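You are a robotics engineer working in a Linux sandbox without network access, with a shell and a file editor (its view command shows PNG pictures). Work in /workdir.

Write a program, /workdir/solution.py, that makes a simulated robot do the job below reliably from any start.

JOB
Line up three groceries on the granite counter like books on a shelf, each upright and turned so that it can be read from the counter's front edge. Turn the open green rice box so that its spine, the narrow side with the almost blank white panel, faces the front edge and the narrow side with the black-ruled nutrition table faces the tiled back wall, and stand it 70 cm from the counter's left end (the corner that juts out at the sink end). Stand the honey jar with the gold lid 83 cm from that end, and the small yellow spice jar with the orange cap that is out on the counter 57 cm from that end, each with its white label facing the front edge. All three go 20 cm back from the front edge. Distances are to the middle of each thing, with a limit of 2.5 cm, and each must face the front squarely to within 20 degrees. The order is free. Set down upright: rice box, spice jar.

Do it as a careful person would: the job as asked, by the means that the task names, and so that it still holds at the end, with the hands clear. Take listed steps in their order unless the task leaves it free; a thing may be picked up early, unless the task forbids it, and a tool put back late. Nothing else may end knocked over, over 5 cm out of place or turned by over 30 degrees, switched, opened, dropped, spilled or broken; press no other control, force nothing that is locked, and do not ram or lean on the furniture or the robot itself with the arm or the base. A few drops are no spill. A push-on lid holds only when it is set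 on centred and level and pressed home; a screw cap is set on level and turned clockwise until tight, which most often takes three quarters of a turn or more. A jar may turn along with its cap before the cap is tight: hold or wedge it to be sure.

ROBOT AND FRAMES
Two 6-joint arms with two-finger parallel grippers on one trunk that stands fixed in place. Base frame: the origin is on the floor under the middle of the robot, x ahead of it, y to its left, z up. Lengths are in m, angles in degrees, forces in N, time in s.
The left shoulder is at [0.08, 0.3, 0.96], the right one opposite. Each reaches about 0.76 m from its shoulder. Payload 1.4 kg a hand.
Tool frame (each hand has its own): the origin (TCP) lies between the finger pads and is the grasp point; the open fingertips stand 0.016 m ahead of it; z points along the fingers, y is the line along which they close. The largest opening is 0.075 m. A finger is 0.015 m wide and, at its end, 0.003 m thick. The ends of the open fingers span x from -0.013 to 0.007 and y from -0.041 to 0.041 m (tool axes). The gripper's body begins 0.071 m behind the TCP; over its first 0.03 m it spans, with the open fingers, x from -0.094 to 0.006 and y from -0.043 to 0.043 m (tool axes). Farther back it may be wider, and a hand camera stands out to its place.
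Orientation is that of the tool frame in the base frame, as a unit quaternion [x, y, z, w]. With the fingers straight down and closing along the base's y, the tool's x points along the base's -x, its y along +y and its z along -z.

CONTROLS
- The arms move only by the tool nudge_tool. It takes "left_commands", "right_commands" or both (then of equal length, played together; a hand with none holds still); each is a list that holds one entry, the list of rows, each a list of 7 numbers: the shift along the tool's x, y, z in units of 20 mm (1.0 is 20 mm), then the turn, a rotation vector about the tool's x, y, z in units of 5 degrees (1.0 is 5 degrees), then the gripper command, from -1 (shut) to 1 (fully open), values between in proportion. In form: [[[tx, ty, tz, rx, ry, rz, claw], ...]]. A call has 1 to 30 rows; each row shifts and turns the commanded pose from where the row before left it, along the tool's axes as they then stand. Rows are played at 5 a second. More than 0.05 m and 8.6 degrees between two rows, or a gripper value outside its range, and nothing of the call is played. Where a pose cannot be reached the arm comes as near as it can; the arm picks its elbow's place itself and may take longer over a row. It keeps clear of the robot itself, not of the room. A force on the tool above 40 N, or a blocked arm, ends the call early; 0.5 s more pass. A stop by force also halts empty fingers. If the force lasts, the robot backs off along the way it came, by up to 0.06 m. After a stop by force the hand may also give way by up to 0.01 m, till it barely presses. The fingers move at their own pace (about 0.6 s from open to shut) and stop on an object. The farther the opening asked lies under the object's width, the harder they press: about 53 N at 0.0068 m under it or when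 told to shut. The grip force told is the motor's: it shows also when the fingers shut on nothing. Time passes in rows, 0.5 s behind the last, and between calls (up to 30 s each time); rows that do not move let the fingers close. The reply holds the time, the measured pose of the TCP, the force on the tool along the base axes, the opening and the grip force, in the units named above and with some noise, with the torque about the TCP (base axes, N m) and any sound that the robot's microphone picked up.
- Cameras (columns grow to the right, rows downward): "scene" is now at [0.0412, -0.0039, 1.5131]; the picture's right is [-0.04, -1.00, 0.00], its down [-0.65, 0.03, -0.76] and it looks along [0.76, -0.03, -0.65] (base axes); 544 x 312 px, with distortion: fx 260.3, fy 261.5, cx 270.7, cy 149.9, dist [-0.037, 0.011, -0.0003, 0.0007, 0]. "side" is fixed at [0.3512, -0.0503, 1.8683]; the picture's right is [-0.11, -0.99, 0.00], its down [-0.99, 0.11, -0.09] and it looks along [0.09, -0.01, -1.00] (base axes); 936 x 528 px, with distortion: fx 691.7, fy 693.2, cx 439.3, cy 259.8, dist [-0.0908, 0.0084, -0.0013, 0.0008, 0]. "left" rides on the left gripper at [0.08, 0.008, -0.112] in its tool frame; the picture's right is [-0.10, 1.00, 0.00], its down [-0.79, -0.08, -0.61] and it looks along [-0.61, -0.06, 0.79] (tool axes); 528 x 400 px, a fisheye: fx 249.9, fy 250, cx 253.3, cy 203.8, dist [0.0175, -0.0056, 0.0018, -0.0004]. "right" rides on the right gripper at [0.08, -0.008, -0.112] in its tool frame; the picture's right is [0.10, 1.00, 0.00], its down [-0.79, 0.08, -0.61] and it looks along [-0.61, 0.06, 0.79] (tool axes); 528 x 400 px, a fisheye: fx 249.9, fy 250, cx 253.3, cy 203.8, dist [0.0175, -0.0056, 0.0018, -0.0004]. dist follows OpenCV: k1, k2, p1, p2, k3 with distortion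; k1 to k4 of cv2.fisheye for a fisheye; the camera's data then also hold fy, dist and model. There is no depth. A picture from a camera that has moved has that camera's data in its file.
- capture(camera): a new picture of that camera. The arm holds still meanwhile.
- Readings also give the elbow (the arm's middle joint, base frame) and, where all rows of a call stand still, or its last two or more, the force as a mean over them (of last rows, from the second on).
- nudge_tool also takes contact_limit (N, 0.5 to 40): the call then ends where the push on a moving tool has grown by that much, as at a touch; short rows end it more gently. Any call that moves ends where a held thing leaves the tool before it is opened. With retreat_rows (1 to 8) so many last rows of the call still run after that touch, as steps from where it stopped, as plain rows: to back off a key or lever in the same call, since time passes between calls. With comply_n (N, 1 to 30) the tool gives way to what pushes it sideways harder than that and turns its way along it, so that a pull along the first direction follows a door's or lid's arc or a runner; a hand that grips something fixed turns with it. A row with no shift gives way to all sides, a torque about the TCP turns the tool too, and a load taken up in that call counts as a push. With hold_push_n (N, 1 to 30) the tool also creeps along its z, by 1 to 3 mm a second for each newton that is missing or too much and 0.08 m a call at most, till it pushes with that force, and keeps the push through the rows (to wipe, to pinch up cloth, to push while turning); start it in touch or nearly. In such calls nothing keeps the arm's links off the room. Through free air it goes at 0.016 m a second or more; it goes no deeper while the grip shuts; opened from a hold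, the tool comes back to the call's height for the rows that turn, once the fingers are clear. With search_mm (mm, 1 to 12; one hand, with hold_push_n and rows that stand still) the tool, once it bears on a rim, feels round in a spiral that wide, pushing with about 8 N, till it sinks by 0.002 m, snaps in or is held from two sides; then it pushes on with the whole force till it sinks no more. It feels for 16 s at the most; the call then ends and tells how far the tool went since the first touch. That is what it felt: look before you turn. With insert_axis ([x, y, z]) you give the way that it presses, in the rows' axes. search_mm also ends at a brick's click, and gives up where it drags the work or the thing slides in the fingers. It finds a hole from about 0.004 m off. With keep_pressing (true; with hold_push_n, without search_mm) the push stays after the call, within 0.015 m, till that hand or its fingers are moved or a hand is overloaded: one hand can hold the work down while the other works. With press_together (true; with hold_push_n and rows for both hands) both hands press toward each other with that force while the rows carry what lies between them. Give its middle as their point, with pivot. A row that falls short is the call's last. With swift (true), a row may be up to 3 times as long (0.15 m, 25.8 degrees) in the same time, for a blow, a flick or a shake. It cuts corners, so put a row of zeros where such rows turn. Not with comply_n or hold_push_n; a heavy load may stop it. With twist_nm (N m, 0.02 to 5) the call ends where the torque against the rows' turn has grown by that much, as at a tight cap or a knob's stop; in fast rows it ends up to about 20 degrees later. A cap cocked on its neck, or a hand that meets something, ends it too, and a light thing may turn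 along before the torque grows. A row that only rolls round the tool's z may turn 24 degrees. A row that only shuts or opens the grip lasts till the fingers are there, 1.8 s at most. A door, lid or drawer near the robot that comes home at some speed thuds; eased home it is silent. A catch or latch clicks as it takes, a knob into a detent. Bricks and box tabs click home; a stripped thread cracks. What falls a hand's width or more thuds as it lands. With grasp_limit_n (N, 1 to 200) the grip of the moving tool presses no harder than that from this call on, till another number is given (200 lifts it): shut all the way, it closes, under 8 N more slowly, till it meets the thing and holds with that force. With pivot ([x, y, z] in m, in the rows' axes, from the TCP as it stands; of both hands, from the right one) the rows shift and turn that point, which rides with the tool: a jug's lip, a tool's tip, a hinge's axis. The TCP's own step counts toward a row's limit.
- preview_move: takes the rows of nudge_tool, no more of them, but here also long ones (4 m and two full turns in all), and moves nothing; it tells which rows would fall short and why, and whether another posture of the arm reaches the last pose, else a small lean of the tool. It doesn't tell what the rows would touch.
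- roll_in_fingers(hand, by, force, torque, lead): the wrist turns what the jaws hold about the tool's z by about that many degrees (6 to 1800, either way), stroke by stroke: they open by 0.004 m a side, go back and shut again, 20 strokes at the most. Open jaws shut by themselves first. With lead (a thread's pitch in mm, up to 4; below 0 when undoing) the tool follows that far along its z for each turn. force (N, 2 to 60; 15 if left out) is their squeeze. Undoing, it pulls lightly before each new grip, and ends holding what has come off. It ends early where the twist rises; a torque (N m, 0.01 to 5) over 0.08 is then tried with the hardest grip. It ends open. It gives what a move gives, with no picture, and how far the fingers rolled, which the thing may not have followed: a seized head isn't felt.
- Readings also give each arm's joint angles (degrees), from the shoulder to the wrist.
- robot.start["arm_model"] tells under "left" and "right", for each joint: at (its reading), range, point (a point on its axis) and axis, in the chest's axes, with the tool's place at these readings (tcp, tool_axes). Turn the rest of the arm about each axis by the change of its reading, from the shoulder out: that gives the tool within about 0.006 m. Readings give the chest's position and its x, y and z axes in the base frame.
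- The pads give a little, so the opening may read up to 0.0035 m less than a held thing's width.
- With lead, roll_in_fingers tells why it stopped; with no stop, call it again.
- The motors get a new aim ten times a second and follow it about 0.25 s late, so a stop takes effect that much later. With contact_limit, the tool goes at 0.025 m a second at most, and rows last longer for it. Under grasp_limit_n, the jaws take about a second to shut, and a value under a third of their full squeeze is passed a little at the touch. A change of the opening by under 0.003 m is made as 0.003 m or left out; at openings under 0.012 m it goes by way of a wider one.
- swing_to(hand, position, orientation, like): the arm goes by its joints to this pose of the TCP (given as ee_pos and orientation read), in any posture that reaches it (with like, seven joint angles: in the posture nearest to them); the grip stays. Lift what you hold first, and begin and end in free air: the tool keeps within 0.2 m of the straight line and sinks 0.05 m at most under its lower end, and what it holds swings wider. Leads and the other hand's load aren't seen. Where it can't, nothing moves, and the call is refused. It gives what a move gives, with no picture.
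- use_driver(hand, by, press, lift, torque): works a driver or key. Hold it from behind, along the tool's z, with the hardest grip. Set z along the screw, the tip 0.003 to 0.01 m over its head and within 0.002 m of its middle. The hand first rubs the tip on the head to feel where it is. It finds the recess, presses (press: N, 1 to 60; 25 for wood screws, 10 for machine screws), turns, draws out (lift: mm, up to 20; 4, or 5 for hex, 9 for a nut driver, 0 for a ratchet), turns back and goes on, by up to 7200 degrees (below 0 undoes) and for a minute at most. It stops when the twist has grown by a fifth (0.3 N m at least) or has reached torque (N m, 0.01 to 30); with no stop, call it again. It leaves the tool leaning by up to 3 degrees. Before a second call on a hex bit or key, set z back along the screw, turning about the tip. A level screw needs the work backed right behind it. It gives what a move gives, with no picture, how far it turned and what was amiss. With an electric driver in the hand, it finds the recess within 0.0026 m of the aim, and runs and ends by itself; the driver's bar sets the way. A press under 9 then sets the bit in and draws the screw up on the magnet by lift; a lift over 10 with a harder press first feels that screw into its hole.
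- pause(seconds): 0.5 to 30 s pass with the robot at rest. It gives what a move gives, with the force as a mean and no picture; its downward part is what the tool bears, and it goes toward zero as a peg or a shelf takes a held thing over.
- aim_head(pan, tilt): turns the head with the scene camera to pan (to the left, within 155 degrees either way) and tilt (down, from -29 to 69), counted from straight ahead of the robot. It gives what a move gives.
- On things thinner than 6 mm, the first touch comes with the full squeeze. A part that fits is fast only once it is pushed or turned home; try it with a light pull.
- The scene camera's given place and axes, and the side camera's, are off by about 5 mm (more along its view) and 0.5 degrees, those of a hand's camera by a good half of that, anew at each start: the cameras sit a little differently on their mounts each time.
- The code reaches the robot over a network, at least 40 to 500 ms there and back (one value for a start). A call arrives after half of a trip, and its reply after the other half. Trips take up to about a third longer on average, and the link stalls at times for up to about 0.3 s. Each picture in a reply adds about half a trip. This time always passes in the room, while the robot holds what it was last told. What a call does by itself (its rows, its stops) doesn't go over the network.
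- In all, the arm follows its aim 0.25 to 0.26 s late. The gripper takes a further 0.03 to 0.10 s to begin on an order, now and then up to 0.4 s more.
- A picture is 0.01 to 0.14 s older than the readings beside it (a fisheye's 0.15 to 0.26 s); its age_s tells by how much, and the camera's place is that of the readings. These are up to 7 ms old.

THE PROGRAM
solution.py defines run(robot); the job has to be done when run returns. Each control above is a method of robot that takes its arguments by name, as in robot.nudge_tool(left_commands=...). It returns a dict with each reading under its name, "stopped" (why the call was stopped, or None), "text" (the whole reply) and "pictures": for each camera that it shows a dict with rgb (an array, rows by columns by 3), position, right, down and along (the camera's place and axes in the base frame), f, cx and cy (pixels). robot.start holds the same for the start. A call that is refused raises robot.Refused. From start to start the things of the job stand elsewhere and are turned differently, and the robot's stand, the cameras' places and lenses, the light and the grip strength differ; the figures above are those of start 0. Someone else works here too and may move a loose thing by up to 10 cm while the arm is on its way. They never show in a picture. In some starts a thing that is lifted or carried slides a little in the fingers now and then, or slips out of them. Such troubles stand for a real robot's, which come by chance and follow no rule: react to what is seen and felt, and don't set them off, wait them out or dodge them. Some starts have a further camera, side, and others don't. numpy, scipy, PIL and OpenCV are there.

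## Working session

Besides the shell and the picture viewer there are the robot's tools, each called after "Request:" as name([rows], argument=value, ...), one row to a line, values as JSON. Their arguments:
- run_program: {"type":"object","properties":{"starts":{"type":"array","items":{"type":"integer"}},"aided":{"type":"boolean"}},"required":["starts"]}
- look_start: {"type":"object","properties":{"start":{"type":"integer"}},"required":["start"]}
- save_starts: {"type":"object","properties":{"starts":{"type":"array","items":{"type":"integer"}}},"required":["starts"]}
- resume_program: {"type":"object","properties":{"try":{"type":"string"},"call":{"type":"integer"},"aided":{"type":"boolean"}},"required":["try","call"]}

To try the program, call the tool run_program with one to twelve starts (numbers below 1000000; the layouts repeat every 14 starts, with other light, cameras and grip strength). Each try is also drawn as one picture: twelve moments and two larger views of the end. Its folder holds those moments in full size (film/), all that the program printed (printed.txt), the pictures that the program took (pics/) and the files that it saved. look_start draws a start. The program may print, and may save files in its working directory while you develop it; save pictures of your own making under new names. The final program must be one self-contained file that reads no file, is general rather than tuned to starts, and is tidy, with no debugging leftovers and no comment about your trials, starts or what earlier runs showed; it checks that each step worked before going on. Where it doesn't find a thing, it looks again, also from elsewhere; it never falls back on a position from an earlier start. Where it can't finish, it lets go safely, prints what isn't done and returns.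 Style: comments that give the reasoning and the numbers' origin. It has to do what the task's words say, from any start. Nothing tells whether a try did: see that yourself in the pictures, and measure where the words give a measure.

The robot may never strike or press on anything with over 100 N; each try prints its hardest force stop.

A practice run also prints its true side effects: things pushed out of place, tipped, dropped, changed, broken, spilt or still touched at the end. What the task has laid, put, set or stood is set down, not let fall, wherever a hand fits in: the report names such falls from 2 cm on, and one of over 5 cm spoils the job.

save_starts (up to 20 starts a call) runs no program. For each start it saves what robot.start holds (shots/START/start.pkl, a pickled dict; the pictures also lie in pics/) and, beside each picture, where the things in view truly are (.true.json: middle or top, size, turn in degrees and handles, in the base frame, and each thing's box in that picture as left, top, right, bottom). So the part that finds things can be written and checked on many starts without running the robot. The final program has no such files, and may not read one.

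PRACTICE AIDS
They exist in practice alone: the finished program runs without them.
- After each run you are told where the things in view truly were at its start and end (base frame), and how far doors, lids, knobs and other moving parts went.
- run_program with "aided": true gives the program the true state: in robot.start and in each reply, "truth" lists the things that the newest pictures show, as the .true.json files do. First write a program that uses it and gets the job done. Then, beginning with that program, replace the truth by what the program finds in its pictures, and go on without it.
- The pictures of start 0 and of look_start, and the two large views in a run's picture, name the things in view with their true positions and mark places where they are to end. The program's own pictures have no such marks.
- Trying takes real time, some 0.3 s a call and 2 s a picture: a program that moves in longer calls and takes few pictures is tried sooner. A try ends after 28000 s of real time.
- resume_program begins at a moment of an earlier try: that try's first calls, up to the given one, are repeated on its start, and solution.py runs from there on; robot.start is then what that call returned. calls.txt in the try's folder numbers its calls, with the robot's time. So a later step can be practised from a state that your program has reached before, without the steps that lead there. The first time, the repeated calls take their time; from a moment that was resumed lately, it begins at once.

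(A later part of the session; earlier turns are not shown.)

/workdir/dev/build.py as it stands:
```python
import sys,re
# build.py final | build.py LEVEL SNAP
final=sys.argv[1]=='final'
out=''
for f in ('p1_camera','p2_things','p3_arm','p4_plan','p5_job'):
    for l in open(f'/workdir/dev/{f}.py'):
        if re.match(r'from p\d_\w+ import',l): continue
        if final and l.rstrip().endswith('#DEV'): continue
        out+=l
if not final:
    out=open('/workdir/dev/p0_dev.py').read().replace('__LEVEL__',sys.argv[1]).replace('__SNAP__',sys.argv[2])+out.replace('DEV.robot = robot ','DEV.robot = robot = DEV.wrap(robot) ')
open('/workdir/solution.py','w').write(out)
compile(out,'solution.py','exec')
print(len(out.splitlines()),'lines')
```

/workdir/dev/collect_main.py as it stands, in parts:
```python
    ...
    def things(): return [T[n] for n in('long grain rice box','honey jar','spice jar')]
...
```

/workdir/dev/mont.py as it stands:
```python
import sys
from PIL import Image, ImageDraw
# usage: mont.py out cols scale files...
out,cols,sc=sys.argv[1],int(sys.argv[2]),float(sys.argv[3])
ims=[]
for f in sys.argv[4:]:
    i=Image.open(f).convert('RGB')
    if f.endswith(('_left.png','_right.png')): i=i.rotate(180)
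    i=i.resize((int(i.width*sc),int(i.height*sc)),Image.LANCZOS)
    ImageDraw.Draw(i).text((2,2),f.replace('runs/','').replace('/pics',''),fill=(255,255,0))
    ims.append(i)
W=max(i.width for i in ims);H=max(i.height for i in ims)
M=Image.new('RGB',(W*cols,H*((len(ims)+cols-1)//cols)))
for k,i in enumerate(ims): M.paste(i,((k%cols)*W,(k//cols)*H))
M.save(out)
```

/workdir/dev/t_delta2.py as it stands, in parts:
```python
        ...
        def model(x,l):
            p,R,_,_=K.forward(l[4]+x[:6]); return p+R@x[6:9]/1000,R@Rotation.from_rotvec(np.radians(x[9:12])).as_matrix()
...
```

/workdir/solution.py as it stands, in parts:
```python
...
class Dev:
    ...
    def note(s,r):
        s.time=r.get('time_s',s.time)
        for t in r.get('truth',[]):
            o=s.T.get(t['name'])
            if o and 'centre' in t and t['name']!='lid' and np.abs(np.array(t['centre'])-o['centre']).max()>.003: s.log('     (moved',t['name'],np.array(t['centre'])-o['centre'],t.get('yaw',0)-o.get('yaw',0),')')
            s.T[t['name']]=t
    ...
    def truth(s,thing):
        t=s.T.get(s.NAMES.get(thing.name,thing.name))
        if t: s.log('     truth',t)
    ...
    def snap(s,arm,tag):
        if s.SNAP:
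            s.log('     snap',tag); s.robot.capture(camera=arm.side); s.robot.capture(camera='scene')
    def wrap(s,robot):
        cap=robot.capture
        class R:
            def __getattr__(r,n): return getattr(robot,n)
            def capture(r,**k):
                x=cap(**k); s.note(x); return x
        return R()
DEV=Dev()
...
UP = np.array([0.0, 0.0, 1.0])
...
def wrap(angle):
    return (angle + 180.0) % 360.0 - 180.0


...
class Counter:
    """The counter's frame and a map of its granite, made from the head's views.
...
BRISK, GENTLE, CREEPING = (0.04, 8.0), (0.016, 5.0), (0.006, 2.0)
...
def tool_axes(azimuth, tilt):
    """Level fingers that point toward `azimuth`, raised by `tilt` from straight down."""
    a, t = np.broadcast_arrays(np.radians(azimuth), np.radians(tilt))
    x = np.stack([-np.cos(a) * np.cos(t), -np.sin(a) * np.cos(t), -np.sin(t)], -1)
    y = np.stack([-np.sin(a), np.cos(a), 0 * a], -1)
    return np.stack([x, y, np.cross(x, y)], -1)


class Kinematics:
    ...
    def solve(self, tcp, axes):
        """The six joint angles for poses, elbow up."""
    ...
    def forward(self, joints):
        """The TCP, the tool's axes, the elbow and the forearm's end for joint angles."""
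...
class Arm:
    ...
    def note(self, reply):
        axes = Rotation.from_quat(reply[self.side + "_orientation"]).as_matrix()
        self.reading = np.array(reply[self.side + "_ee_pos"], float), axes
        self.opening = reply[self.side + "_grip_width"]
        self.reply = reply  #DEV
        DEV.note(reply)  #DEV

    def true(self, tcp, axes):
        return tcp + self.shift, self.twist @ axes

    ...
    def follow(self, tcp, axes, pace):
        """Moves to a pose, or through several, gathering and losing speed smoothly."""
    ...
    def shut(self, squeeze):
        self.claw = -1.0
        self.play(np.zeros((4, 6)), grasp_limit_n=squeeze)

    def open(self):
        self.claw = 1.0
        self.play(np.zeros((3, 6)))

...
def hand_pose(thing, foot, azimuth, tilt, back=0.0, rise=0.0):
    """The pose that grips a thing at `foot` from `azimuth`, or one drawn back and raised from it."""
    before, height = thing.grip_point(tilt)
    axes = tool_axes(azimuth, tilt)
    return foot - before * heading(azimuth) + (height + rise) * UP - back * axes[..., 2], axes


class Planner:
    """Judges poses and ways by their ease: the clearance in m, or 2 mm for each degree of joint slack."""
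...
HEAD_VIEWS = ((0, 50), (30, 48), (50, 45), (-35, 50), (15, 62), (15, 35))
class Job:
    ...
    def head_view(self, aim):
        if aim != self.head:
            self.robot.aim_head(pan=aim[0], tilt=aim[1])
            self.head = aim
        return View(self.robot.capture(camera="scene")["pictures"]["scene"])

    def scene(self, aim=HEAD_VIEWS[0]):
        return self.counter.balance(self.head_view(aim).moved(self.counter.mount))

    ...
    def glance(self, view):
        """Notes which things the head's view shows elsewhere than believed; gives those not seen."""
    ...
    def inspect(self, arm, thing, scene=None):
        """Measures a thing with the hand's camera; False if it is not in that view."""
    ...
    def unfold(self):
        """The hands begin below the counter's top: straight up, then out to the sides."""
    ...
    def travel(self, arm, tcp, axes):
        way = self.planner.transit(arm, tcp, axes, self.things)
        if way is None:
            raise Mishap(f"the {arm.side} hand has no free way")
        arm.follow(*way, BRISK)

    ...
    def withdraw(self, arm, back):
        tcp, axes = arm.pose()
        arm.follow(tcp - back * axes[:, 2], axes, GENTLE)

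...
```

```bash
cd /workdir; P=runs/006_start0/pics; python3 dev/mont.py /tmp/m.png 3 1 $P/026_left.png $P/033_left.png $P/037_left.png $P/024_scene.png $P/038_scene.png $P/048_scene.png; sed -n 1,60p runs/006_start0/calls.txt | cut -c1-160; grep -n "spice jar left" -A32 runs/006_start0/printed.txt | head -90 | cut -c1-200
```

```text
1 1.6 s nudge_tool
2 6.2 s nudge_tool
3 7.9 s nudge_tool
4 12.4 s nudge_tool
5 13.7 s aim_head
6 13.9 s capture
7 15.6 s aim_head
8 15.8 s capture
9 17.4 s aim_head
10 17.6 s capture
11 19.9 s aim_head
12 20.1 s capture
13 22.1 s aim_head
14 22.3 s capture
15 23.9 s aim_head
16 24.1 s capture
17 27.6 s aim_head
18 27.8 s capture
19 35.4 s nudge_tool
20 37.5 s nudge_tool
21 37.7 s capture
22 39.6 s pause
23 39.8 s capture
24 42.5 s nudge_tool
25 43.5 s nudge_tool
26 44.4 s nudge_tool
27 45.3 s nudge_tool
28 46.5 s pause
29 46.7 s capture
30 47.3 s capture
31 49.5 s nudge_tool
32 50.8 s nudge_tool
33 51.0 s capture
34 51.4 s capture
35 55.1 s nudge_tool
36 57.3 s nudge_tool
37 58.8 s nudge_tool
38 60.4 s nudge_tool
39 62.1 s nudge_tool
40 63.2 s nudge_tool
41 63.4 s capture
42 63.7 s capture
43 65.3 s nudge_tool
44 67.8 s nudge_tool
45 74.7 s nudge_tool
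46 77.2 s nudge_tool
47 77.4 s capture
48 79.3 s pause
49 79.5 s capture
50 85.8 s nudge_tool
51 86.0 s capture
52 87.9 s pause
53 88.1 s capture
54 90.7 s nudge_tool
55 92.4 s nudge_tool
56 93.6 s nudge_tool
57 94.5 s nudge_tool
58 95.7 s pause
59 95.9 s capture
60 96.5 s capture
188:251.0 spice jar left az 21 -> -65 tilt 50 to [0.549 0.085] 180 via [0.536 0.158 0.5  ]
189-251.0   transit 53 ease 0.045 0.077
190-257.6   transit 49 ease 0.042 0.077
191-263.8   glance rice box [ 0.509 -0.072 75.2  ] 0.8 err -2.9 0.9 -2
192-263.8   glance honey jar [ 0.508 -0.209  0.   ] 0.76 err 1.3 1.6 -108
193-263.8   glance spice jar [0.523 0.232 0.   ] 0.24 err 1.7 4.0 86
194-265.8   located (534, 560) shift [-4.869  3.184 -3.495] change [-6.29  -3.671  1.233] twist [ 1.     0.945 -0.652]
195-265.8   inspect spice jar [0.522 0.229] 261.0 0.84 err 1.2 1.0 -13 0.261
196:265.8 spice jar left az 16 -> -65 tilt 50 to [0.549 0.085] 180 via [0.536 0.157 0.5  ]
197-268.4    reach [ -0.316   2.891 -29.793] [2.95  3.283 0.471] lag [-0.327 -3.251 27.517]
198-270.3    reach [-1.316  1.191 -5.893] [0.734 0.917 0.444] lag [-0.58  -0.938  3.683]
199-271.4    reach [-1.716 -0.809 -0.193] [-0.025  0.301  0.063] lag [-1.632  0.015 -1.032]
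200-272.6   located (496, 517) shift [-4.884  3.343 -3.023] change [-0.015  0.159  0.472] twist [ 0.773  1.016 -0.706]
201-272.6   inspect spice jar [0.533 0.233] 258.0 0.75 err 12.2 4.5 -16 0.203
202-275.0    reach [4.854 0.178 6.023] [-0.424 -0.942 -0.14 ] lag [-1.632  0.015 -1.032]
203-276.1    reach [ 0.054  0.178 -0.177] [-0.122 -0.126 -0.202] lag [2.251 0.157 3.786]
204-276.1      snap open
205-279.8      (moved spice jar [ 0.001 -0.003  0.001] -1.0 )
206-279.8   shut 0.0395 31.7 [2.246 0.422 2.077]
207-281.5      (moved spice jar [-0.005  0.002  0.004] 0.0 )
208-281.5    reach [ 1.754 -1.522 11.423] [-0.511 -1.369  0.175] lag [2.251 0.157 3.786]
209-282.8      (moved spice jar [ 0.002 -0.001  0.006] 0.0 )
210-282.8    reach [ 0.254 -0.422  5.323] [-0.538 -1.163  0.191] lag [ 3.654 -1.06  12.924]
211-283.7    reach [-0.346  0.478  4.223] [-0.154 -0.957  0.119] lag [ 3.858 -1.398 17.183]
212-284.6      (moved spice jar [0.001 0.    0.005] 0.0 )
213-284.6      snap lifted
214-290.5      (moved spice jar [ 0.029 -0.12   0.009] -79.0 )
215-291.7   located (273, 287) shift [-2.002  8.224 -3.868] change [ 2.882  4.881 -0.845] twist [ 0.974  0.601 -0.242]
216-291.7      truth {'name': 'spice jar', 'centre': [0.55, 0.105, 0.977], 'size': [0.043, 0.043, 0.1], 'yaw': -76.0, 'tilt': 5, 'foot_top_z': [0.925, 1.028]}
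217-293.8      (moved spice jar [-0.001 -0.005 -0.003] -1.0 )
218-293.8    reach [ -3.666  -3.91  -16.632] [ 0.04   2.217 -1.012] lag [ 3.581 -1.015 20.561]
219-295.3      (moved spice jar [-0.004 -0.003 -0.013] 0.0 )
220-295.3    reach [-0.666 -1.21  -2.932] [ 0.186  0.403 -0.265] lag [ 0.648 -4.143  7.255]
221-296.2      (moved spice jar [ 0.     0.    -0.003] -1.0 )
222-296.2    reach [-0.666 -0.71  -0.232] [ 0.121  0.196 -0.085] lag [ 0.115 -5.111  4.909]
223-296.2      snap hover
224-298.1      (moved spice jar [ 0.002 -0.001 -0.007] 0.0 )
225-298.1   down 1.8 [2.9, 0.5, 2.5] 0.0393
226-299.3   down 1.5 [4.3, -0.5, 5.1] 0.0393
227-299.3      snap down
228-305.6   located (305, 332) shift [-2.897  4.416 -3.793] change [-0.895 -3.809  0.075] twist [ 0.679  0.582 -0.566]
--
230:305.6 spice jar left az -60 -> -70 tilt 50 to [0.549 0.085] 180 via [0.549 0.09  0.5  ]
231-308.0    reach [ -3.026   2.945 -10.696] [0.788 1.754 0.918] lag [ 0.115 -5.111  4.909]
232-309.3    reach [-1.126  1.345 -0.896] [0.314 0.677 0.252] lag [-2.306 -2.755 -3.648]
233-310.5   located (321, 353) shift [-2.204  7.21  -2.866] change [0.693 2.794 0.927] twist [ 0.849  0.537 -0.39 ]
234-310.5   inspect spice jar [0.554 0.087] 179.0 0.74 err 4.6 -9.4 -13 0.202
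235-312.9    reach [ 3.302 -0.885  5.866] [-0.265 -0.577 -0.094] lag [-2.306 -2.755 -3.648]
236-314.0    reach [-0.698  0.515  1.266] [ 0.199  0.219 -0.052] lag [ 0.336 -3.463  1.045]
237-314.0      snap open
238-317.5   shut 0.0393 31.2 [ 1.798 -1.015  0.334]
239-319.2      (moved spice jar [-0.004  0.001  0.01 ] 0.0 )
240-319.2    reach [ 1.802 -0.285  7.866] [-0.176 -1.046  0.049] lag [ 0.336 -3.463  1.045]
241-320.4    reach [ 1.102 -0.185  5.166] [-0.356 -0.941 -0.034] lag [ 1.778 -3.691  7.338]
242-321.4      (moved spice jar [ 0.003 -0.001  0.002] 0.0 )
243-321.4    reach [-1.398  0.415  2.766] [ 0.035 -0.158 -0.175] lag [ 2.66  -3.84  11.471]
244-322.3      snap lifted
245-324.3      (moved spice jar [-0.004 -0.005  0.01 ] -10.0 )
246-325.5   located (256, 264) shift [-2.54   5.666 -3.615] change [-0.336 -1.544 -0.749] twist [ 0.924  0.463 -0.557]
247-325.5      truth {'name': 'spice jar', 'centre': [0.544, 0.092, 0.973], 'size': [0.043, 0.043, 0.1], 'yaw': -88.0, 'tilt': 0, 'foot_top_z': [0.923, 1.023]}
248-327.2      (moved spice jar [ 0.001  0.001 -0.004] 0.0 )
249-327.2    reach [ 0.072  1.648 -8.985] [-0.069  0.963 -0.264] lag [ 1.542 -3.508 13.683]
250-328.4      (moved spice jar [ 0.     0.002 -0.009] 0.0 )
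251-328.4    reach [ 0.772  0.448 -0.485] [-0.154 -0.044 -0.268] lag [ 1.6   -2.189  6.495]
252-328.4      snap hover
253-330.3      (moved spice jar [ 0.     0.002 -0.009] 1.0 )
254-330.3   down -0.1 [0.6, -0.5, 1.2] 0.039
255-331.4   down -0.6 [5.1, -0.6, 4.4] 0.039
256-331.4      snap down
257-337.7   located (327, 384) shift [-2.513  4.421 -3.422] change [ 0.028 -1.246  0.192] twist [ 0.598  0.566 -0.573]
258-337.7   inspect spice jar [0.544 0.094] 176.0 0.76 err -1.0 -2.4 -6 0.221
259:337.7 spice jar left az -69 -> -65 tilt 50 to [0.549 0.085] 180 via [0.547 0.089 0.5  ]
260-340.1    reach [ -4.509  -0.148 -12.266] [1.289 1.824 0.662] lag [ 1.6   -2.189  6.495]
261-341.4    reach [-1.009  0.452  0.434] [ 0.066  0.196 -0.21 ] lag [-2.007 -2.308 -3.318]
262-342.6   located (317, 332) shift [-1.644  7.431 -2.726] change [0.868 3.01  0.697] twist [ 0.708  0.432 -0.297]
263-342.6   inspect spice jar [0.547 0.084] 173.0 0.74 err 2.5 -11.9 -9 0.203
264-345.0    reach [ 3.004 -1.065  4.426] [-0.328 -0.727 -0.115] lag [-2.007 -2.308 -3.318]
265-346.1    reach [-0.796 -0.165  0.926] [-0.102  0.051 -0.093] lag [ 0.396 -3.16   0.223]
266-346.1      snap open
267-349.7   shut 0.0393 25.9 [ 2.096 -0.735 -0.426]
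268-351.4      (moved spice jar [-0.002  0.002  0.011] 0.0 )
269-351.4    reach [ 0.604 -1.265  7.626] [-0.487 -0.675 -0.338] lag [ 0.396 -3.16   0.223]
270-352.5      (moved spice jar [ 0.002 -0.001  0.005] 0.0 )
271-352.5    reach [-1.896 -1.065  1.526] [-0.283 -0.378 -0.36 ] lag [ 0.879 -4.171  6.324]
272-353.4    reach [-0.996 -0.465  3.126] [-0.342 -0.464 -0.334] lag [-0.638 -5.023  7.544]
273-354.3      snap lifted
274-356.0      (moved spice jar [-0.001  0.    -0.007] 3.0 )
275-357.2   located (231, 248) shift [-1.842  8.094 -4.634] change [-0.198  0.663 -1.908] twist [ 1.008  0.638 -0.363]
276-357.2      truth {'name': 'spice jar', 'centre': [0.542, 0.097, 0.958], 'size': [0.043, 0.043, 0.1], 'yaw': -84.0, 'tilt': 2, 'foot_top_z': [0.908, 1.009]}
277-358.9      (moved spice jar [ 0.     0.    -0.005] 0.0 )
```

View /tmp/m.png

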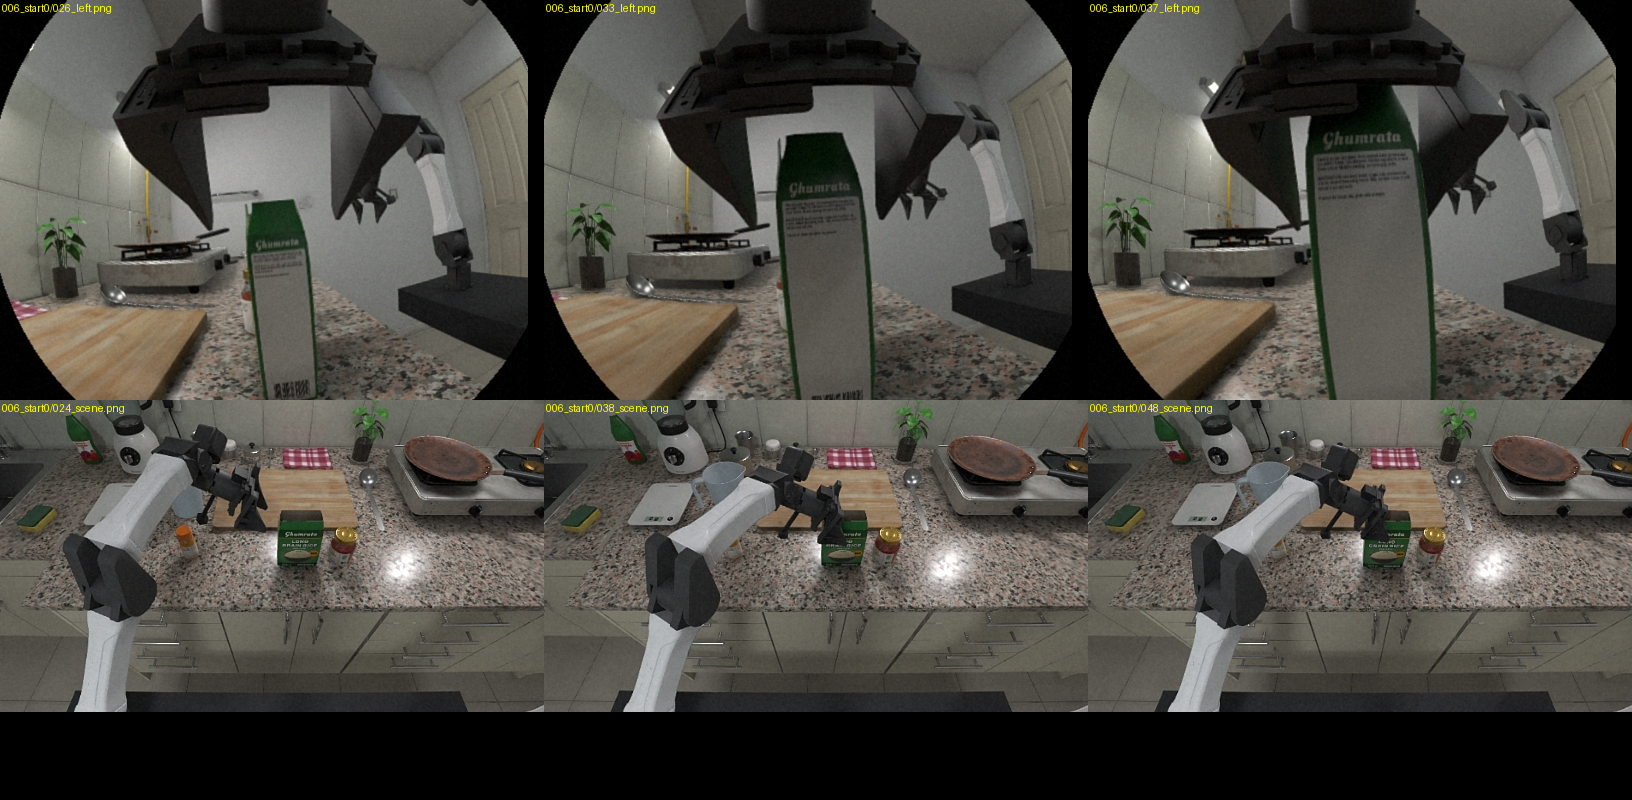

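```bash
cd /workdir; cat > dev/exp1.py <<'E'

import pickle
def run(robot):
    DEV.robot = robot = DEV.wrap(robot)
    job = Job(robot); L=[]
    job.unfold()
    job.counter = Counter([job.head_view(aim) for aim in HEAD_VIEWS]); job.planner = Planner(job.counter, job.arms)
    job.glance(job.scene())
    box=job.things[0]; arm=job.arms[0]
    def rec(tag):
        qa=arm.model.solve(*arm.aim); qr=arm.model.solve(*arm.reading)
        L.append((tag,qa,qr,arm.reply['left_ft_force'],arm.reply['left_joint angles']))
        print(tag,'q',qr.round(1),'aim-q',(qa-qr).round(2),'dp',((arm.aim[0]-arm.reading[0])*1000).round(1),'z',round(arm.reading[0][2],4),arm.reply['left_ft_force'])
    def step(d,tag):
        arm.follow(*arm.true(arm.aim[0]+d,arm.aim[1]),CREEPING); rec(tag)
    def qstep(dq,tag):
        p,R=arm.model.forward(arm.model.solve(*arm.aim)+dq)[:2]
        arm.follow(*arm.true(p,R),GENTLE); rec(tag)
    job.travel(arm,np.array([.40,.2,1.12]),tool_axes(-20,55)); rec('arr')
    for sg,n in ((1,5),(-1,9),(1,4)):
        for i in range(n): qstep(sg*.4*np.array([1,1,-1,1,1,1.]),f'q{sg}')
    arm.note(robot.pause(seconds=3)); rec('pause')
    az=box.facing+180
    job.travel(arm,*hand_pose(box,box.foot,az,62,.09)); rec('st')
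    job.inspect(arm,box); az=box.facing+180
    arm.follow(*hand_pose(box,box.foot,az,62,.04),GENTLE); rec('st2')
    job.inspect(arm,box); az=box.facing+180
    arm.follow(*hand_pose(box,box.foot,az,62),GENTLE); rec('in')
    arm.shut(20); rec('shut')
    for i in range(13): step(.006*UP,'up')
    DEV.snap(arm,'up'); DEV.truth(box)
    arm.note(robot.pause(seconds=3)); rec('pause')
    for i in range(14): step(-.006*UP,'down')
    DEV.snap(arm,'down'); DEV.truth(box)
    arm.open(); rec('open')
    job.withdraw(arm,.09); rec('out')
    DEV.snap(arm,'out'); DEV.truth(box)
    pickle.dump(L,open('L.pkl','wb'))
E
python3 dev/build.py 1 1; cat dev/exp1.py >> solution.py
```

```text
1180 lines
```

Request:
run_program(starts=[0,22], aided=true)

```text
start 0: the program crashed; ended at 82 s after 57 calls; force stops 0; side effects: rice box is still touched; picture: runs/007_start0/film.png
truly, at the start (base frame, m): long grain rice box middle [0.502, -0.081, 0.985], turned -90.0 degrees; counter front strip top [0.48, -0.35, 0.9], turned -90.0 degrees; honey jar middle [0.513, -0.208, 0.948], turned -163.0 degrees; spice jar middle [0.521, 0.228, 0.95], turned 4.0 degrees; lid middle [0.513, -0.208, 0.992], turned -163.0 degrees; lid middle [0.521, 0.228, 0.994], turned 4.0 degrees; top left drawer unit drawer middle [0.593, 0.39, 0.78], slid to 0.0 (shut 0.0, open 0.475); kitchen scale tare button middle [0.654, 0.465, 0.919], slid to -0.0 (shut 0.0, open 0.002); second left drawer unit drawer middle [0.593, 0.39, 0.636], slid to 0.0 (shut 0.0, open 0.475); right pan cupboard door middle [0.394, -0.221, 0.511], turned to 0.0 degrees (shut 0.0, open 108.0); water jug middle [0.72, 0.29, 0.972], turned 110.0 degrees; top right drawer unit drawer middle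 [0.593, -0.6, 0.78], slid to 0.0 (shut 0.0, open 0.475)
truly, at the end (base frame, m): long grain rice box middle [0.495, -0.07, 0.998], turned -90.0 degrees; counter front strip top [0.48, -0.35, 0.9], turned -90.0 degrees; honey jar middle [0.513, -0.208, 0.948], turned -163.0 degrees; spice jar middle [0.521, 0.228, 0.95], turned 4.0 degrees; lid middle [0.513, -0.208, 0.992], turned -163.0 degrees; lid middle [0.521, 0.228, 0.994], turned 4.0 degrees; bamboo board middle [0.778, -0.054, 0.909], turned -90.0 degrees; water jug middle [0.72, 0.29, 0.972], turned 110.0 degrees; steel ladle middle [0.768, -0.371, 0.916], turned -2.0 degrees
truly, parts that move: top left drawer unit drawer slides from 0 (shut) to 475 (open) mm: 0 at the start, 0 to 0 on the way, 0 at the end; kitchen scale tare button slides from 0 (shut) to 2 (open) mm: -0 at the start, -0 to -0 on the way, -0 at the end; second left drawer unit drawer slides from 0 (shut) to 475 (open) mm: 0 at the start, 0 to 0 on the way, 0 at the end; right pan cupboard door turns from 0 (shut) to 108 (open) degrees: 0 at the start, 0 to 0 on the way, 0 at the end; top right drawer unit drawer slides from 0 (shut) to 475 (open) mm: 0 at the start, 0 to 0 on the way, 0 at the end
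2.2] z 1.029 [-5.3, 2.0, -4.2]
up q [ 28.8  50.6  34.   57.7  39.4 -41.4] aim-q [ 0.22 -0.33 -3.33 -1.13 -1.72  0.44] dp [ 1.4 -7.8 27.4] z 1.0298 [-12.7, 7.3, -10.9]
 79.2      (moved long grain rice box [-0.002  0.002  0.003] 0.0 )
up q [ 28.9  54.7  24.6  64.4  40.  -41.3] aim-q [ 0.15 -2.21  0.35 -4.25 -2.27  0.34] dp [ 2.  -8.7 29.8] z 1.0334 [-10.0, 4.4, -8.6]
 80.4      (moved long grain rice box [0.001 0.    0.008] 0.0 )
up q [ 28.8  56.5  19.4  66.9  40.  -41.2] aim-q [ 0.2   0.91 -5.64 -0.5  -2.3   0.23] dp [ 1.  -8.7 27.7] z 1.0415 [-3.3, 3.6, -4.2]
up q [ 28.8  59.2  13.8  70.2  39.9 -41.3] aim-q [ 0.23 -2.32  0.   -3.25 -2.23  0.31] dp [ 1.6 -9.2 33.1] z 1.0421 [3.4, -2.1, -3.7]
 82.4 STOP time_s: 82.4
left_ee_pos: [0.4968, -0.0648, 1.0417]
left_orientation: [0.603, 0.627, -0.368, 0.328]
left_ft_force: [1.5, 0.7, -4.8]
left_ft_torque: [0.01, -0.07, -0.07]
left_grip_width: 0.0471
left_grasp_force: 15.8
left_joint angles: [28.8, 57.6, 0.0, 17.0, 68.5, 40.0, -41.2]
left_elbow: [0.2729, 0.1829, 1.101]
left hand out of reach, approached as far as the arm can: row 1 (row 1: the arm can't take that pose from this posture; short by 0.005 m and 0.0 degrees)
right_ee_pos: [0.1002, -0.6983, 1.0606]
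right_orientation: [0.638, 0.709, -0.202, 0.223]
right_ft_force: [0.1, 1.7, -0.5]
right_ft_torque: [0.02, 0.0, -0.01]
right_grip_width: 0.075
right_grasp_force: 0.1
right_joint angles: [-84.2, 7.3, 0.0, 82.5, 55.2, 89.9, -0.3]
right_elbow: [0.065, -0.353, 1.222]
left joints allow a turn about the tool's z of: [70.0, 0.0]
chest position: [-0.0001, 0.0, 0.96]
chest axes: [[1.0, 0.0, -0.0001], [0.0, 1.0, 0.0], [0.0001, 0.0, 1.0]]
head pan, tilt: [-0.1, 50.0]
Traceback (most recent call last):
  File "solution.py", line 1210, in run
    for i in range(13): step(.006*UP,'up')
                        ~~~~^^^^^^^^^^^^^^
  File "solution.py", line 1195, in step
    arm.follow(*arm.true(arm.aim[0]+d,arm.aim[1]),CREEPING); rec(tag)
    ~~~~~~~~~~^^^^^^^^^^^^^^^^^^^^^^^^^^^^^^^^^^^^^^^^^^^^^
  File "solution.py", line 760, in follow
    self.play(rows)
    ~~~~~~~~~^^^^^^
  File "solution.py", line 742, in play
    raise Mishap(f"the {self.side} arm was stopped: {reply['stopped'] or 'out of reach'}")
<run_path>.Mishap: the left arm was stopped: out of reach

start 22: the program crashed; ended at 88 s after 53 calls; force stops 0; side effects: rice box is still touched; picture: runs/007_start22/film.png
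truly, at the start (base frame, m): long grain rice box middle [0.501, -0.105, 0.985], turned -90.0 degrees; counter front strip top [0.48, -0.35, 0.9], turned -90.0 degrees; honey jar middle [0.549, -0.248, 0.948], turned -120.0 degrees; spice jar middle [0.572, 0.231, 0.95], turned 55.0 degrees; lid middle [0.549, -0.248, 0.992], turned -120.0 degrees; lid middle [0.572, 0.231, 0.994], turned 55.0 degrees; top left drawer unit drawer middle [0.593, 0.39, 0.78], slid to 0.0 (shut 0.0, open 0.475); kitchen scale tare button middle [0.654, 0.465, 0.919], slid to -0.0 (shut 0.0, open 0.002); second left drawer unit drawer middle [0.593, 0.39, 0.636], slid to 0.0 (shut 0.0, open 0.475); right pan cupboard door middle [0.394, -0.221, 0.511], turned to 0.0 degrees (shut 0.0, open 108.0); top right drawer unit drawer middle [0.593, -0.6, 0.78], slid to 0.0 (shut 0.0, open 0.475); water jug middle [0.72, 0.29, 0.972], turned 110.0 degrees
truly, at the end (base frame, m): long grain rice box middle [0.497, -0.099, 0.986], turned -91.0 degrees; counter front strip top [0.48, -0.35, 0.9], turned -90.0 degrees; honey jar middle [0.549, -0.248, 0.948], turned -120.0 degrees; spice jar middle [0.572, 0.231, 0.95], turned 55.0 degrees; lid middle [0.549, -0.248, 0.992], turned -120.0 degrees; bamboo board middle [0.778, -0.054, 0.909], turned -90.0 degrees; lid middle [0.572, 0.231, 0.994], turned 55.0 degrees; steel ladle middle [0.768, -0.371, 0.916], turned -2.0 degrees; water jug middle [0.72, 0.29, 0.972], turned 110.0 degrees
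truly, parts that move: top left drawer unit drawer slides from 0 (shut) to 475 (open) mm: 0 at the start, 0 to 0 on the way, 0 at the end; kitchen scale tare button slides from 0 (shut) to 2 (open) mm: -0 at the start, -0 to -0 on the way, -0 at the end; second left drawer unit drawer slides from 0 (shut) to 475 (open) mm: 0 at the start, 0 to 0 on the way, 0 at the end; right pan cupboard door turns from 0 (shut) to 108 (open) degrees: 0 at the start, 0 to 0 on the way, 0 at the end; top right drawer unit drawer slides from 0 (shut) to 475 (open) mm: 0 at the start, 0 to 0 on the way, 0 at the end
 50.5  39.4 -39.2] aim-q [ 0.03 -0.41  0.6  -0.3  -0.3   0.46] dp [-1.8 -0.3  1.3] z 1.0237 [-6.7, 3.9, 0.8]
up q [ 31.   53.   32.5  52.8  39.7 -39.5] aim-q [ 0.04 -0.63  0.08 -0.23 -0.63  0.69] dp [-2.4 -1.   7. ] z 1.024 [-6.8, 3.2, -1.5]
up q [ 31.   54.9  28.3  56.1  40.3 -39.5] aim-q [-0.01 -0.94 -0.09 -0.61 -1.25  0.7 ] dp [-2.6 -1.9 12.7] z 1.0243 [-5.4, 2.8, -1.2]
up q [ 31.   57.7  22.1  60.5  40.4 -39.5] aim-q [ 0.04 -0.98 -0.74 -0.95 -1.35  0.75] dp [-1.7 -3.3 17.6] z 1.0254 [-4.3, 2.6, -1.4]
 86.8      (moved long grain rice box [-0.003  0.003  0.   ] 0.0 )
up q [ 31.   59.2  18.3  63.8  40.8 -39.3] aim-q [ 0.    0.64 -4.54  0.19 -1.7   0.55] dp [ 1.2 -5.5 22.8] z 1.0262 [-1.7, 2.2, -0.4]
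 87.9 STOP time_s: 87.9
left_ee_pos: [0.4963, -0.088, 1.0264]
left_orientation: [0.607, 0.622, -0.37, 0.329]
left_ft_force: [-0.7, 2.5, 0.7]
left_ft_torque: [-0.12, -0.09, -0.08]
left_grip_width: 0.0474
left_grasp_force: 15.9
left_joint angles: [31.0, 59.9, 0.0, 16.8, 64.7, 40.8, -39.4]
left_elbow: [0.273, 0.1722, 1.0921]
left hand out of reach, approached as far as the arm can: row 1 (row 1: the arm can't take that pose from this posture; short by 0.004 m and 0.0 degrees)
right_ee_pos: [0.1, -0.699, 1.0588]
right_orientation: [0.639, 0.71, -0.198, 0.221]
right_ft_force: [0.6, 0.4, -0.2]
right_ft_torque: [0.05, 0.0, 0.01]
right_grip_width: 0.075
right_grasp_force: 0.0
right_joint angles: [-84.4, 7.9, 0.0, 82.0, 55.6, 89.7, -0.3]
right_elbow: [0.066, -0.356, 1.221]
left joints allow a turn about the tool's z of: [80.0, 0.0]
chest position: [0.0, 0.0, 0.9598]
chest axes: [[1.0, 0.0, -0.0001], [0.0, 1.0, 0.0], [0.0001, 0.0, 1.0]]
head pan, tilt: [0.0, 49.9]
Traceback (most recent call last):
  File "solution.py", line 1210, in run
    for i in range(13): step(.006*UP,'up')
                        ~~~~^^^^^^^^^^^^^^
  File "solution.py", line 1195, in step
    arm.follow(*arm.true(arm.aim[0]+d,arm.aim[1]),CREEPING); rec(tag)
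    ~~~~~~~~~~^^^^^^^^^^^^^^^^^^^^^^^^^^^^^^^^^^^^^^^^^^^^^
  File "solution.py", line 760, in follow
    self.play(rows)
    ~~~~~~~~~^^^^^^
  File "solution.py", line 742, in play
    raise Mishap(f"the {self.side} arm was stopped: {reply['stopped'] or 'out of reach'}")
<run_path>.Mishap: the left arm was stopped: out of reach
```

```bash
cd /workdir; cat runs/007_start0/printed.txt | cut -c1-200; grep -E "^(q|pause|shut|open|arr|st|in)" runs/007_start22/printed.txt | cut -c1-200;  grep -E "^(up|down)" runs/007_start22/printed.txt | awk 'NR%2==0'
```

```text
arr q [ 14.3 -16.3 101.2  40.6  85.7  -2.7] aim-q [ 0.45 -0.32  0.48 -0.53 -0.05 -0.32] dp [-0.8 -2.6  0. ] z 1.12 [4.2, -1.9, 5.9]
q1 q [ 14.6 -16.2 101.2  40.8  85.8  -2.6] aim-q [ 0.52  0.02  0.07 -0.3   0.29  0.01] dp [ 0.2 -2.5  0.3] z 1.119 [-1.3, 1.7, -2.0]
q1 q [ 15.  -16.3 101.2  40.8  85.8  -2.7] aim-q [ 0.57  0.49 -0.39  0.13  0.67  0.48] dp [ 1.  -2.3 -0.5] z 1.1191 [-0.1, 2.0, 0.2]
q1 q [ 15.6 -15.7 100.9  41.1  86.6  -2. ] aim-q [ 0.33  0.26 -0.46  0.21  0.33  0.19] dp [ 0.5 -1.4  1.1] z 1.1168 [-3.8, 3.5, -6.1]
q1 q [ 15.8 -15.5 100.7  41.3  86.6  -1.8] aim-q [ 0.52  0.53 -0.62  0.38  0.67  0.4 ] dp [ 0.8 -1.9  0.2] z 1.117 [-4.1, 1.9, -4.6]
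q1 q [ 16.5 -15.3 100.4  41.7  87.4  -1.3] aim-q [ 0.26  0.63 -0.77  0.42  0.26  0.27] dp [ 1.3 -1.5  0.5] z 1.116 [-4.9, 1.1, -6.6]
q-1 q [ 16.5 -15.1 100.2  41.9  87.5  -1.3] aim-q [-0.17  0.1  -0.16 -0.16 -0.25 -0.1 ] dp [1.1 0.1 1.1] z 1.1161 [-2.4, 1.1, -5.8]
q-1 q [ 16.2 -15.2 100.3  41.7  86.9  -1.7] aim-q [-0.27 -0.25  0.19 -0.43 -0.06 -0.1 ] dp [0.8 1.4 1.4] z 1.1165 [0.1, -0.6, 0.5]
q-1 q [ 15.9 -15.6 100.6  41.2  86.8  -2. ] aim-q [-0.33 -0.26  0.19 -0.33 -0.32 -0.2 ] dp [0.3 1.2 1.2] z 1.1174 [2.1, -1.4, 2.8]
q-1 q [ 15.3 -15.9 101.   40.8  86.2  -2.7] aim-q [-0.16 -0.3   0.22 -0.27 -0.15  0.07] dp [-0.2  0.6  1. ] z 1.1183 [2.7, -1.8, 2.8]
q-1 q [ 15.1 -15.9 101.   40.8  86.1  -2.8] aim-q [-0.38 -0.7   0.67 -0.73 -0.4  -0.22] dp [-0.4  1.5  1.5] z 1.1185 [3.3, -1.7, 1.2]
q-1 q [ 14.4 -16.7 101.6  40.2  85.3  -3.5] aim-q [-0.11 -0.29  0.41 -0.51 -0.02  0.09] dp [0.2 0.5 0.3] z 1.1204 [2.3, -1.7, 3.5]
q-1 q [ 14.1 -16.7 101.6  40.2  85.   -3.7] aim-q [-0.16 -0.71  0.85 -0.95 -0.14 -0.12] dp [-0.3  0.8  0.9] z 1.1205 [1.9, -2.3, 2.0]
q-1 q [ 13.9 -17.1 102.   39.9  84.9  -4. ] aim-q [-0.35 -0.75  0.88 -0.97 -0.42 -0.21] dp [-0.3  1.2  1. ] z 1.1211 [2.1, -1.5, 2.4]
q-1 q [ 13.5 -17.7 102.6  39.2  84.3  -4.5] aim-q [-0.33 -0.54  0.6  -0.69 -0.24 -0.08] dp [-0.   1.5  0.9] z 1.1219 [2.5, -1.5, 2.4]
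q1 q [ 13.6 -17.6 102.6  39.3  84.4  -4.5] aim-q [-0.03 -0.22  0.27 -0.43  0.08  0.24] dp [0.3 0.2 0.6] z 1.1215 [-1.5, -0.4, -1.7]
q1 q [ 13.8 -17.6 102.7  39.2  84.7  -4.3] aim-q [ 0.17  0.21 -0.23  0.05  0.16  0.49] dp [ 0.5 -1.1  0.2] z 1.1212 [-1.8, 1.2, -2.2]
q1 q [ 14.1 -17.4 102.6  39.4  85.   -4.1] aim-q [ 0.27  0.41 -0.58  0.26  0.33  0.7 ] dp [ 0.9 -1.5  0.9] z 1.1198 [-2.7, 2.0, -5.4]
q1 q [ 14.3 -17.1 102.3  39.6  85.2  -3.4] aim-q [ 0.38  0.52 -0.71  0.47  0.49  0.4 ] dp [ 0.8 -1.5  0.6] z 1.1194 [-1.8, 2.3, -1.5]
pause q [ 14.3 -17.1 102.3  39.7  85.   -3.5] aim-q [ 0.43  0.49 -0.64  0.43  0.68  0.48] dp [ 0.8 -1.3  0.4] z 1.1196 [-1.3, 1.3, -1.7]
st q [ 19.7  42.1  40.5  66.1  33.6 -54.2] aim-q [ 0.15  1.39 -1.95  1.22 -0.51 -0.51] dp [ 0.4 -2.6 -2. ] z 1.0663 [-9.5, 1.9, -4.5]
 59.2   located (148, 178) shift [ 0.939  8.371 -3.165] change [ 0.939  8.371 -3.165] twist [ 0.973 -0.    -0.227]
 59.2   inspect rice box [ 0.5   -0.079 88.9  ] 0.5 err -2.5 2.0 -1
 59.2   ruling 0.0048389933
st2 q [ 25.3  42.5  46.8  52.1  35.2 -45.4] aim-q [ 0.28 -0.13  0.59 -1.17  0.7   0.72] dp [ 1.2 -2.1 -1.5] z 1.0454 [2.1, 0.1, 1.0]
 63.6   located (147, 187) shift [ 1.048  7.853 -5.209] change [ 0.109 -0.518 -2.044] twist [ 1.143  0.008 -0.162]
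 63.6   inspect rice box [ 0.499 -0.079 88.3  ] 0.47 err -3.0 2.0 -2
 63.6   ruling 0.008786972
in q [ 28.7  45.3  46.2  46.1  37.4 -41.2] aim-q [ 0.35  0.33  0.07 -0.41  0.3   0.27] dp [-0.5 -3.  -3.2] z 1.0304 [-13.6, 4.8, -4.7]
shut q [ 28.9  46.   45.9  46.1  37.8 -41.5] aim-q [ 0.14 -0.33  0.4  -0.43 -0.08  0.52] dp [-1.4 -1.2  1.6] z 1.0256 [-7.1, 3.4, 0.4]
up q [ 28.9  46.9  43.6  48.3  38.3 -41.6] aim-q [ 0.16 -0.65  0.32 -0.81 -0.62  0.63] dp [-2.  -2.5  6.6] z 1.0266 [-1.8, 2.2, -2.4]
up q [ 28.9  47.1  42.7  49.3  38.7 -41.6] aim-q [ 0.17 -0.2  -1.44  0.15 -1.03  0.64] dp [-2.1 -3.6 12. ] z 1.0272 [6.2, -2.1, 0.3]
up q [ 28.9  48.4  39.6  52.5  39.  -41.4] aim-q [ 0.19 -0.61 -1.32 -0.89 -1.34  0.44] dp [-0.8 -5.2 17.4] z 1.0278 [-13.8, 6.5, -9.5]
up q [ 28.8  50.1  35.5  56.   39.1 -41.7] aim-q [ 0.25 -1.3  -0.67 -2.07 -1.39  0.7 ] dp [-0.3 -6.4 22.2] z 1.029 [-5.3, 2.0, -4.2]
up q [ 28.8  50.6  34.   57.7  39.4 -41.4] aim-q [ 0.22 -0.33 -3.33 -1.13 -1.72  0.44] dp [ 1.4 -7.8 27.4] z 1.0298 [-12.7, 7.3, -10.9]
 79.2      (moved long grain rice box [-0.002  0.002  0.003] 0.0 )
up q [ 28.9  54.7  24.6  64.4  40.  -41.3] aim-q [ 0.15 -2.21  0.35 -4.25 -2.27  0.34] dp [ 2.  -8.7 29.8] z 1.0334 [-10.0, 4.4, -8.6]
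 80.4      (moved long grain rice box [0.001 0.    0.008] 0.0 )
up q [ 28.8  56.5  19.4  66.9  40.  -41.2] aim-q [ 0.2   0.91 -5.64 -0.5  -2.3   0.23] dp [ 1.  -8.7 27.7] z 1.0415 [-3.3, 3.6, -4.2]
up q [ 28.8  59.2  13.8  70.2  39.9 -41.3] aim-q [ 0.23 -2.32  0.   -3.25 -2.23  0.31] dp [ 1.6 -9.2 33.1] z 1.0421 [3.4, -2.1, -3.7]
 82.4 STOP time_s: 82.4
left_ee_pos: [0.4968, -0.0648, 1.0417]
left_orientation: [0.603, 0.627, -0.368, 0.328]
left_ft_force: [1.5, 0.7, -4.8]
left_ft_torque: [0.01, -0.07, -0.07]
left_grip_width: 0.0471
left_grasp_force: 15.8
left_joint angles: [28.8, 57.6, 0.0, 17.0, 68.5, 40.0, -41.2]
left_elbow: [0.2729, 0.1829, 1.101]
left hand out of reach, approached as far as the arm can: row 1 (row 1: the arm can't take that pose from this posture; short by 0.005 m and 0.0 degrees)
right_ee_pos: [0.1002, -0.6983, 1.0606]
right_orientation: [0.638, 0.709, -0.202, 0.223]
right_ft_force: [0.1, 1.7, -0.5]
right_ft_torque: [0.02, 0.0, -0.01]
right_grip_width: 0.075
right_grasp_force: 0.1
right_joint angles: [-84.2, 7.3, 0.0, 82.5, 55.2, 89.9, -0.3]
right_elbow: [0.065, -0.353, 1.222]
left joints allow a turn about the tool's z of: [70.0, 0.0]
chest position: [-0.0001, 0.0, 0.96]
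chest axes: [[1.0, 0.0, -0.0001], [0.0, 1.0, 0.0], [0.0001, 0.0, 1.0]]
head pan, tilt: [-0.1, 50.0]
Traceback (most recent call last):
  File "solution.py", line 1210, in run
    for i in range(13): step(.006*UP,'up')
                        ~~~~^^^^^^^^^^^^^^
  File "solution.py", line 1195, in step
    arm.follow(*arm.true(arm.aim[0]+d,arm.aim[1]),CREEPING); rec(tag)
    ~~~~~~~~~~^^^^^^^^^^^^^^^^^^^^^^^^^^^^^^^^^^^^^^^^^^^^^
  File "solution.py", line 760, in follow
    self.play(rows)
    ~~~~~~~~~^^^^^^
  File "solution.py", line 742, in play
    raise Mishap(f"the {self.side} arm was stopped: {reply['stopped'] or 'out of reach'}")
<run_path>.Mishap: the left arm was stopped: out of reach
arr q [ 14.7 -16.1 101.1  40.6  86.1  -2.7] aim-q [ 0.01 -0.55  0.54 -0.48 -0.4  -0.33] dp [-1.2 -0.7  0.8] z 1.1192 [4.1, 1.3, 2.9]
q1 q [ 15.1 -16.1 101.2  40.6  86.1  -2.7] aim-q [ 0.06 -0.16  0.04 -0.07 -0.02  0.11] dp [-0.4 -0.4  0.9] z 1.1184 [-0.5, 0.5, -1.4]
q1 q [ 15.3 -16.1 101.1  40.6  86.3  -2.6] aim-q [ 0.22  0.22 -0.33  0.32  0.18  0.38] dp [-0.2 -1.1  0.1] z 1.1185 [-0.1, 0.6, -0.7]
q1 q [ 15.9 -15.8 100.9  41.1  86.8  -2.1] aim-q [ 0.03  0.36 -0.49  0.27  0.09  0.29] dp [ 0.9 -0.4  0.6] z 1.1173 [-4.2, 2.2, -6.2]
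q1 q [ 16.3 -15.5 100.6  41.5  87.2  -1.5] aim-q [-0.    0.49 -0.57  0.27  0.11  0.04] dp [ 1.5 -0.1  0.4] z 1.1168 [-1.6, 2.0, -3.7]
q1 q [ 16.5 -15.1 100.4  41.6  87.2  -1.4] aim-q [ 0.24  0.43 -0.74  0.49  0.46  0.4 ] dp [ 0.7 -0.7  1.3] z 1.1152 [-1.5, 1.9, -3.1]
q-1 q [ 16.4 -15.1 100.4  41.6  87.4  -1.3] aim-q [-0.07  0.06 -0.34  0.16 -0.09 -0.09] dp [0.3 0.2 1.6] z 1.1156 [-2.1, 0.9, -1.9]
q-1 q [ 16.3 -15.2 100.4  41.4  87.3  -1.4] aim-q [-0.39 -0.27 -0.02 -0.07 -0.43 -0.43] dp [-0.   1.6  2. ] z 1.1159 [0.4, -1.0, 1.8]
q-1 q [ 15.9 -15.6 100.5  41.3  86.8  -2.1] aim-q [-0.42 -0.24  0.28 -0.35 -0.36 -0.15] dp [0.4 1.6 0.5] z 1.1181 [1.6, -2.0, 2.8]
q-1 q [ 15.4 -15.5 100.5  41.3  86.6  -2.3] aim-q [-0.3  -0.69  0.74 -0.79 -0.49 -0.29] dp [-0.5  0.8  1.1] z 1.1182 [2.1, -1.9, 0.5]
q-1 q [ 15.2 -16.1 100.9  40.9  86.2  -2.8] aim-q [-0.43 -0.56  0.67 -0.72 -0.54 -0.18] dp [-0.1  1.3  0.7] z 1.1193 [2.1, -2.2, 2.6]
q-1 q [ 14.3 -16.7 101.6  40.2  85.4  -3.3] aim-q [-0.   -0.35  0.44 -0.51 -0.1  -0.17] dp [-0.2 -0.1  0.4] z 1.1203 [1.9, -1.5, 2.0]
q-1 q [ 14.3 -17.1 102.1  39.9  85.3  -3.6] aim-q [-0.35 -0.29  0.29 -0.55 -0.45 -0.25] dp [0.6 0.9 1.3] z 1.1201 [3.9, -2.4, 5.1]
q-1 q [ 13.8 -17.3 102.2  39.7  84.8  -4.2] aim-q [-0.23 -0.51  0.64 -0.73 -0.28 -0.03] dp [-0.1  0.7  0.6] z 1.1215 [3.2, -2.0, 3.8]
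q-1 q [ 13.4 -17.8 102.7  39.1  84.5  -4.4] aim-q [-0.3  -0.46  0.49 -0.55 -0.43 -0.22] dp [-0.2  0.9  0.8] z 1.122 [3.0, -0.5, 4.7]
q1 q [ 13.7 -17.7 102.5  39.4  84.7  -4.4] aim-q [-0.14 -0.18  0.29 -0.48 -0.17  0.14] dp [0.5 0.2 0.4] z 1.1217 [-0.3, 0.2, -1.6]
q1 q [ 13.8 -17.7 102.5  39.4  84.8  -4.3] aim-q [ 0.14  0.21 -0.11 -0.07  0.13  0.47] dp [ 0.7 -1.  -0.3] z 1.1217 [0.9, 0.2, 1.5]
q1 q [ 14.5 -17.3 102.3  39.6  85.3  -3.6] aim-q [-0.13  0.23 -0.32  0.09  0.    0.21] dp [1.  0.4 0.7] z 1.12 [-0.3, 2.0, -0.2]
q1 q [ 14.8 -16.9 102.1  39.8  85.6  -3.3] aim-q [-0.02  0.26 -0.51  0.36  0.11  0.3 ] dp [0.5 0.1 1. ] z 1.119 [-1.8, 0.8, -3.5]
pause q [ 14.8 -16.8 102.   39.8  85.6  -3.3] aim-q [-0.06  0.21 -0.4   0.31  0.07  0.28] dp [0.4 0.3 0.7] z 1.1193 [-1.4, 1.6, -3.0]
st q [ 22.3  50.3  25.4  72.   34.2 -52.9] aim-q [ 0.19  0.16  0.51 -0.54 -0.54  0.05] dp [-0.7 -2.8 -2.4] z 1.0667 [-5.7, 2.7, -3.0]
st2 q [ 27.3  48.5  37.9  55.9  36.1 -43.7] aim-q [ 0.23 -0.83 -0.01 -0.3   0.69  0.54] dp [-0.6 -0.7  7.2] z 1.0346 [8.6, -2.6, 2.4]
in q [ 30.9  50.4  36.8  50.5  38.4 -39.3] aim-q [ 0.15  0.9  -0.68 -0.29  0.7   0.49] dp [ 2.8 -1.9 -5. ] z 1.03 [-11.0, 6.8, -2.6]
shut q [ 31.   51.7  35.5  50.5  39.4 -39.2] aim-q [ 0.03 -0.41  0.6  -0.3  -0.3   0.46] dp [-1.8 -0.3  1.3] z 1.0237 [-6.7, 3.9, 0.8]
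up q [ 31.   54.9  28.3  56.1  40.3 -39.5] aim-q [-0.01 -0.94 -0.09 -0.61 -1.25  0.7 ] dp [-2.6 -1.9 12.7] z 1.0243 [-5.4, 2.8, -1.2]
up q [ 31.   59.2  18.3  63.8  40.8 -39.3] aim-q [ 0.    0.64 -4.54  0.19 -1.7   0.55] dp [ 1.2 -5.5 22.8] z 1.0262 [-1.7, 2.2, -0.4]
```

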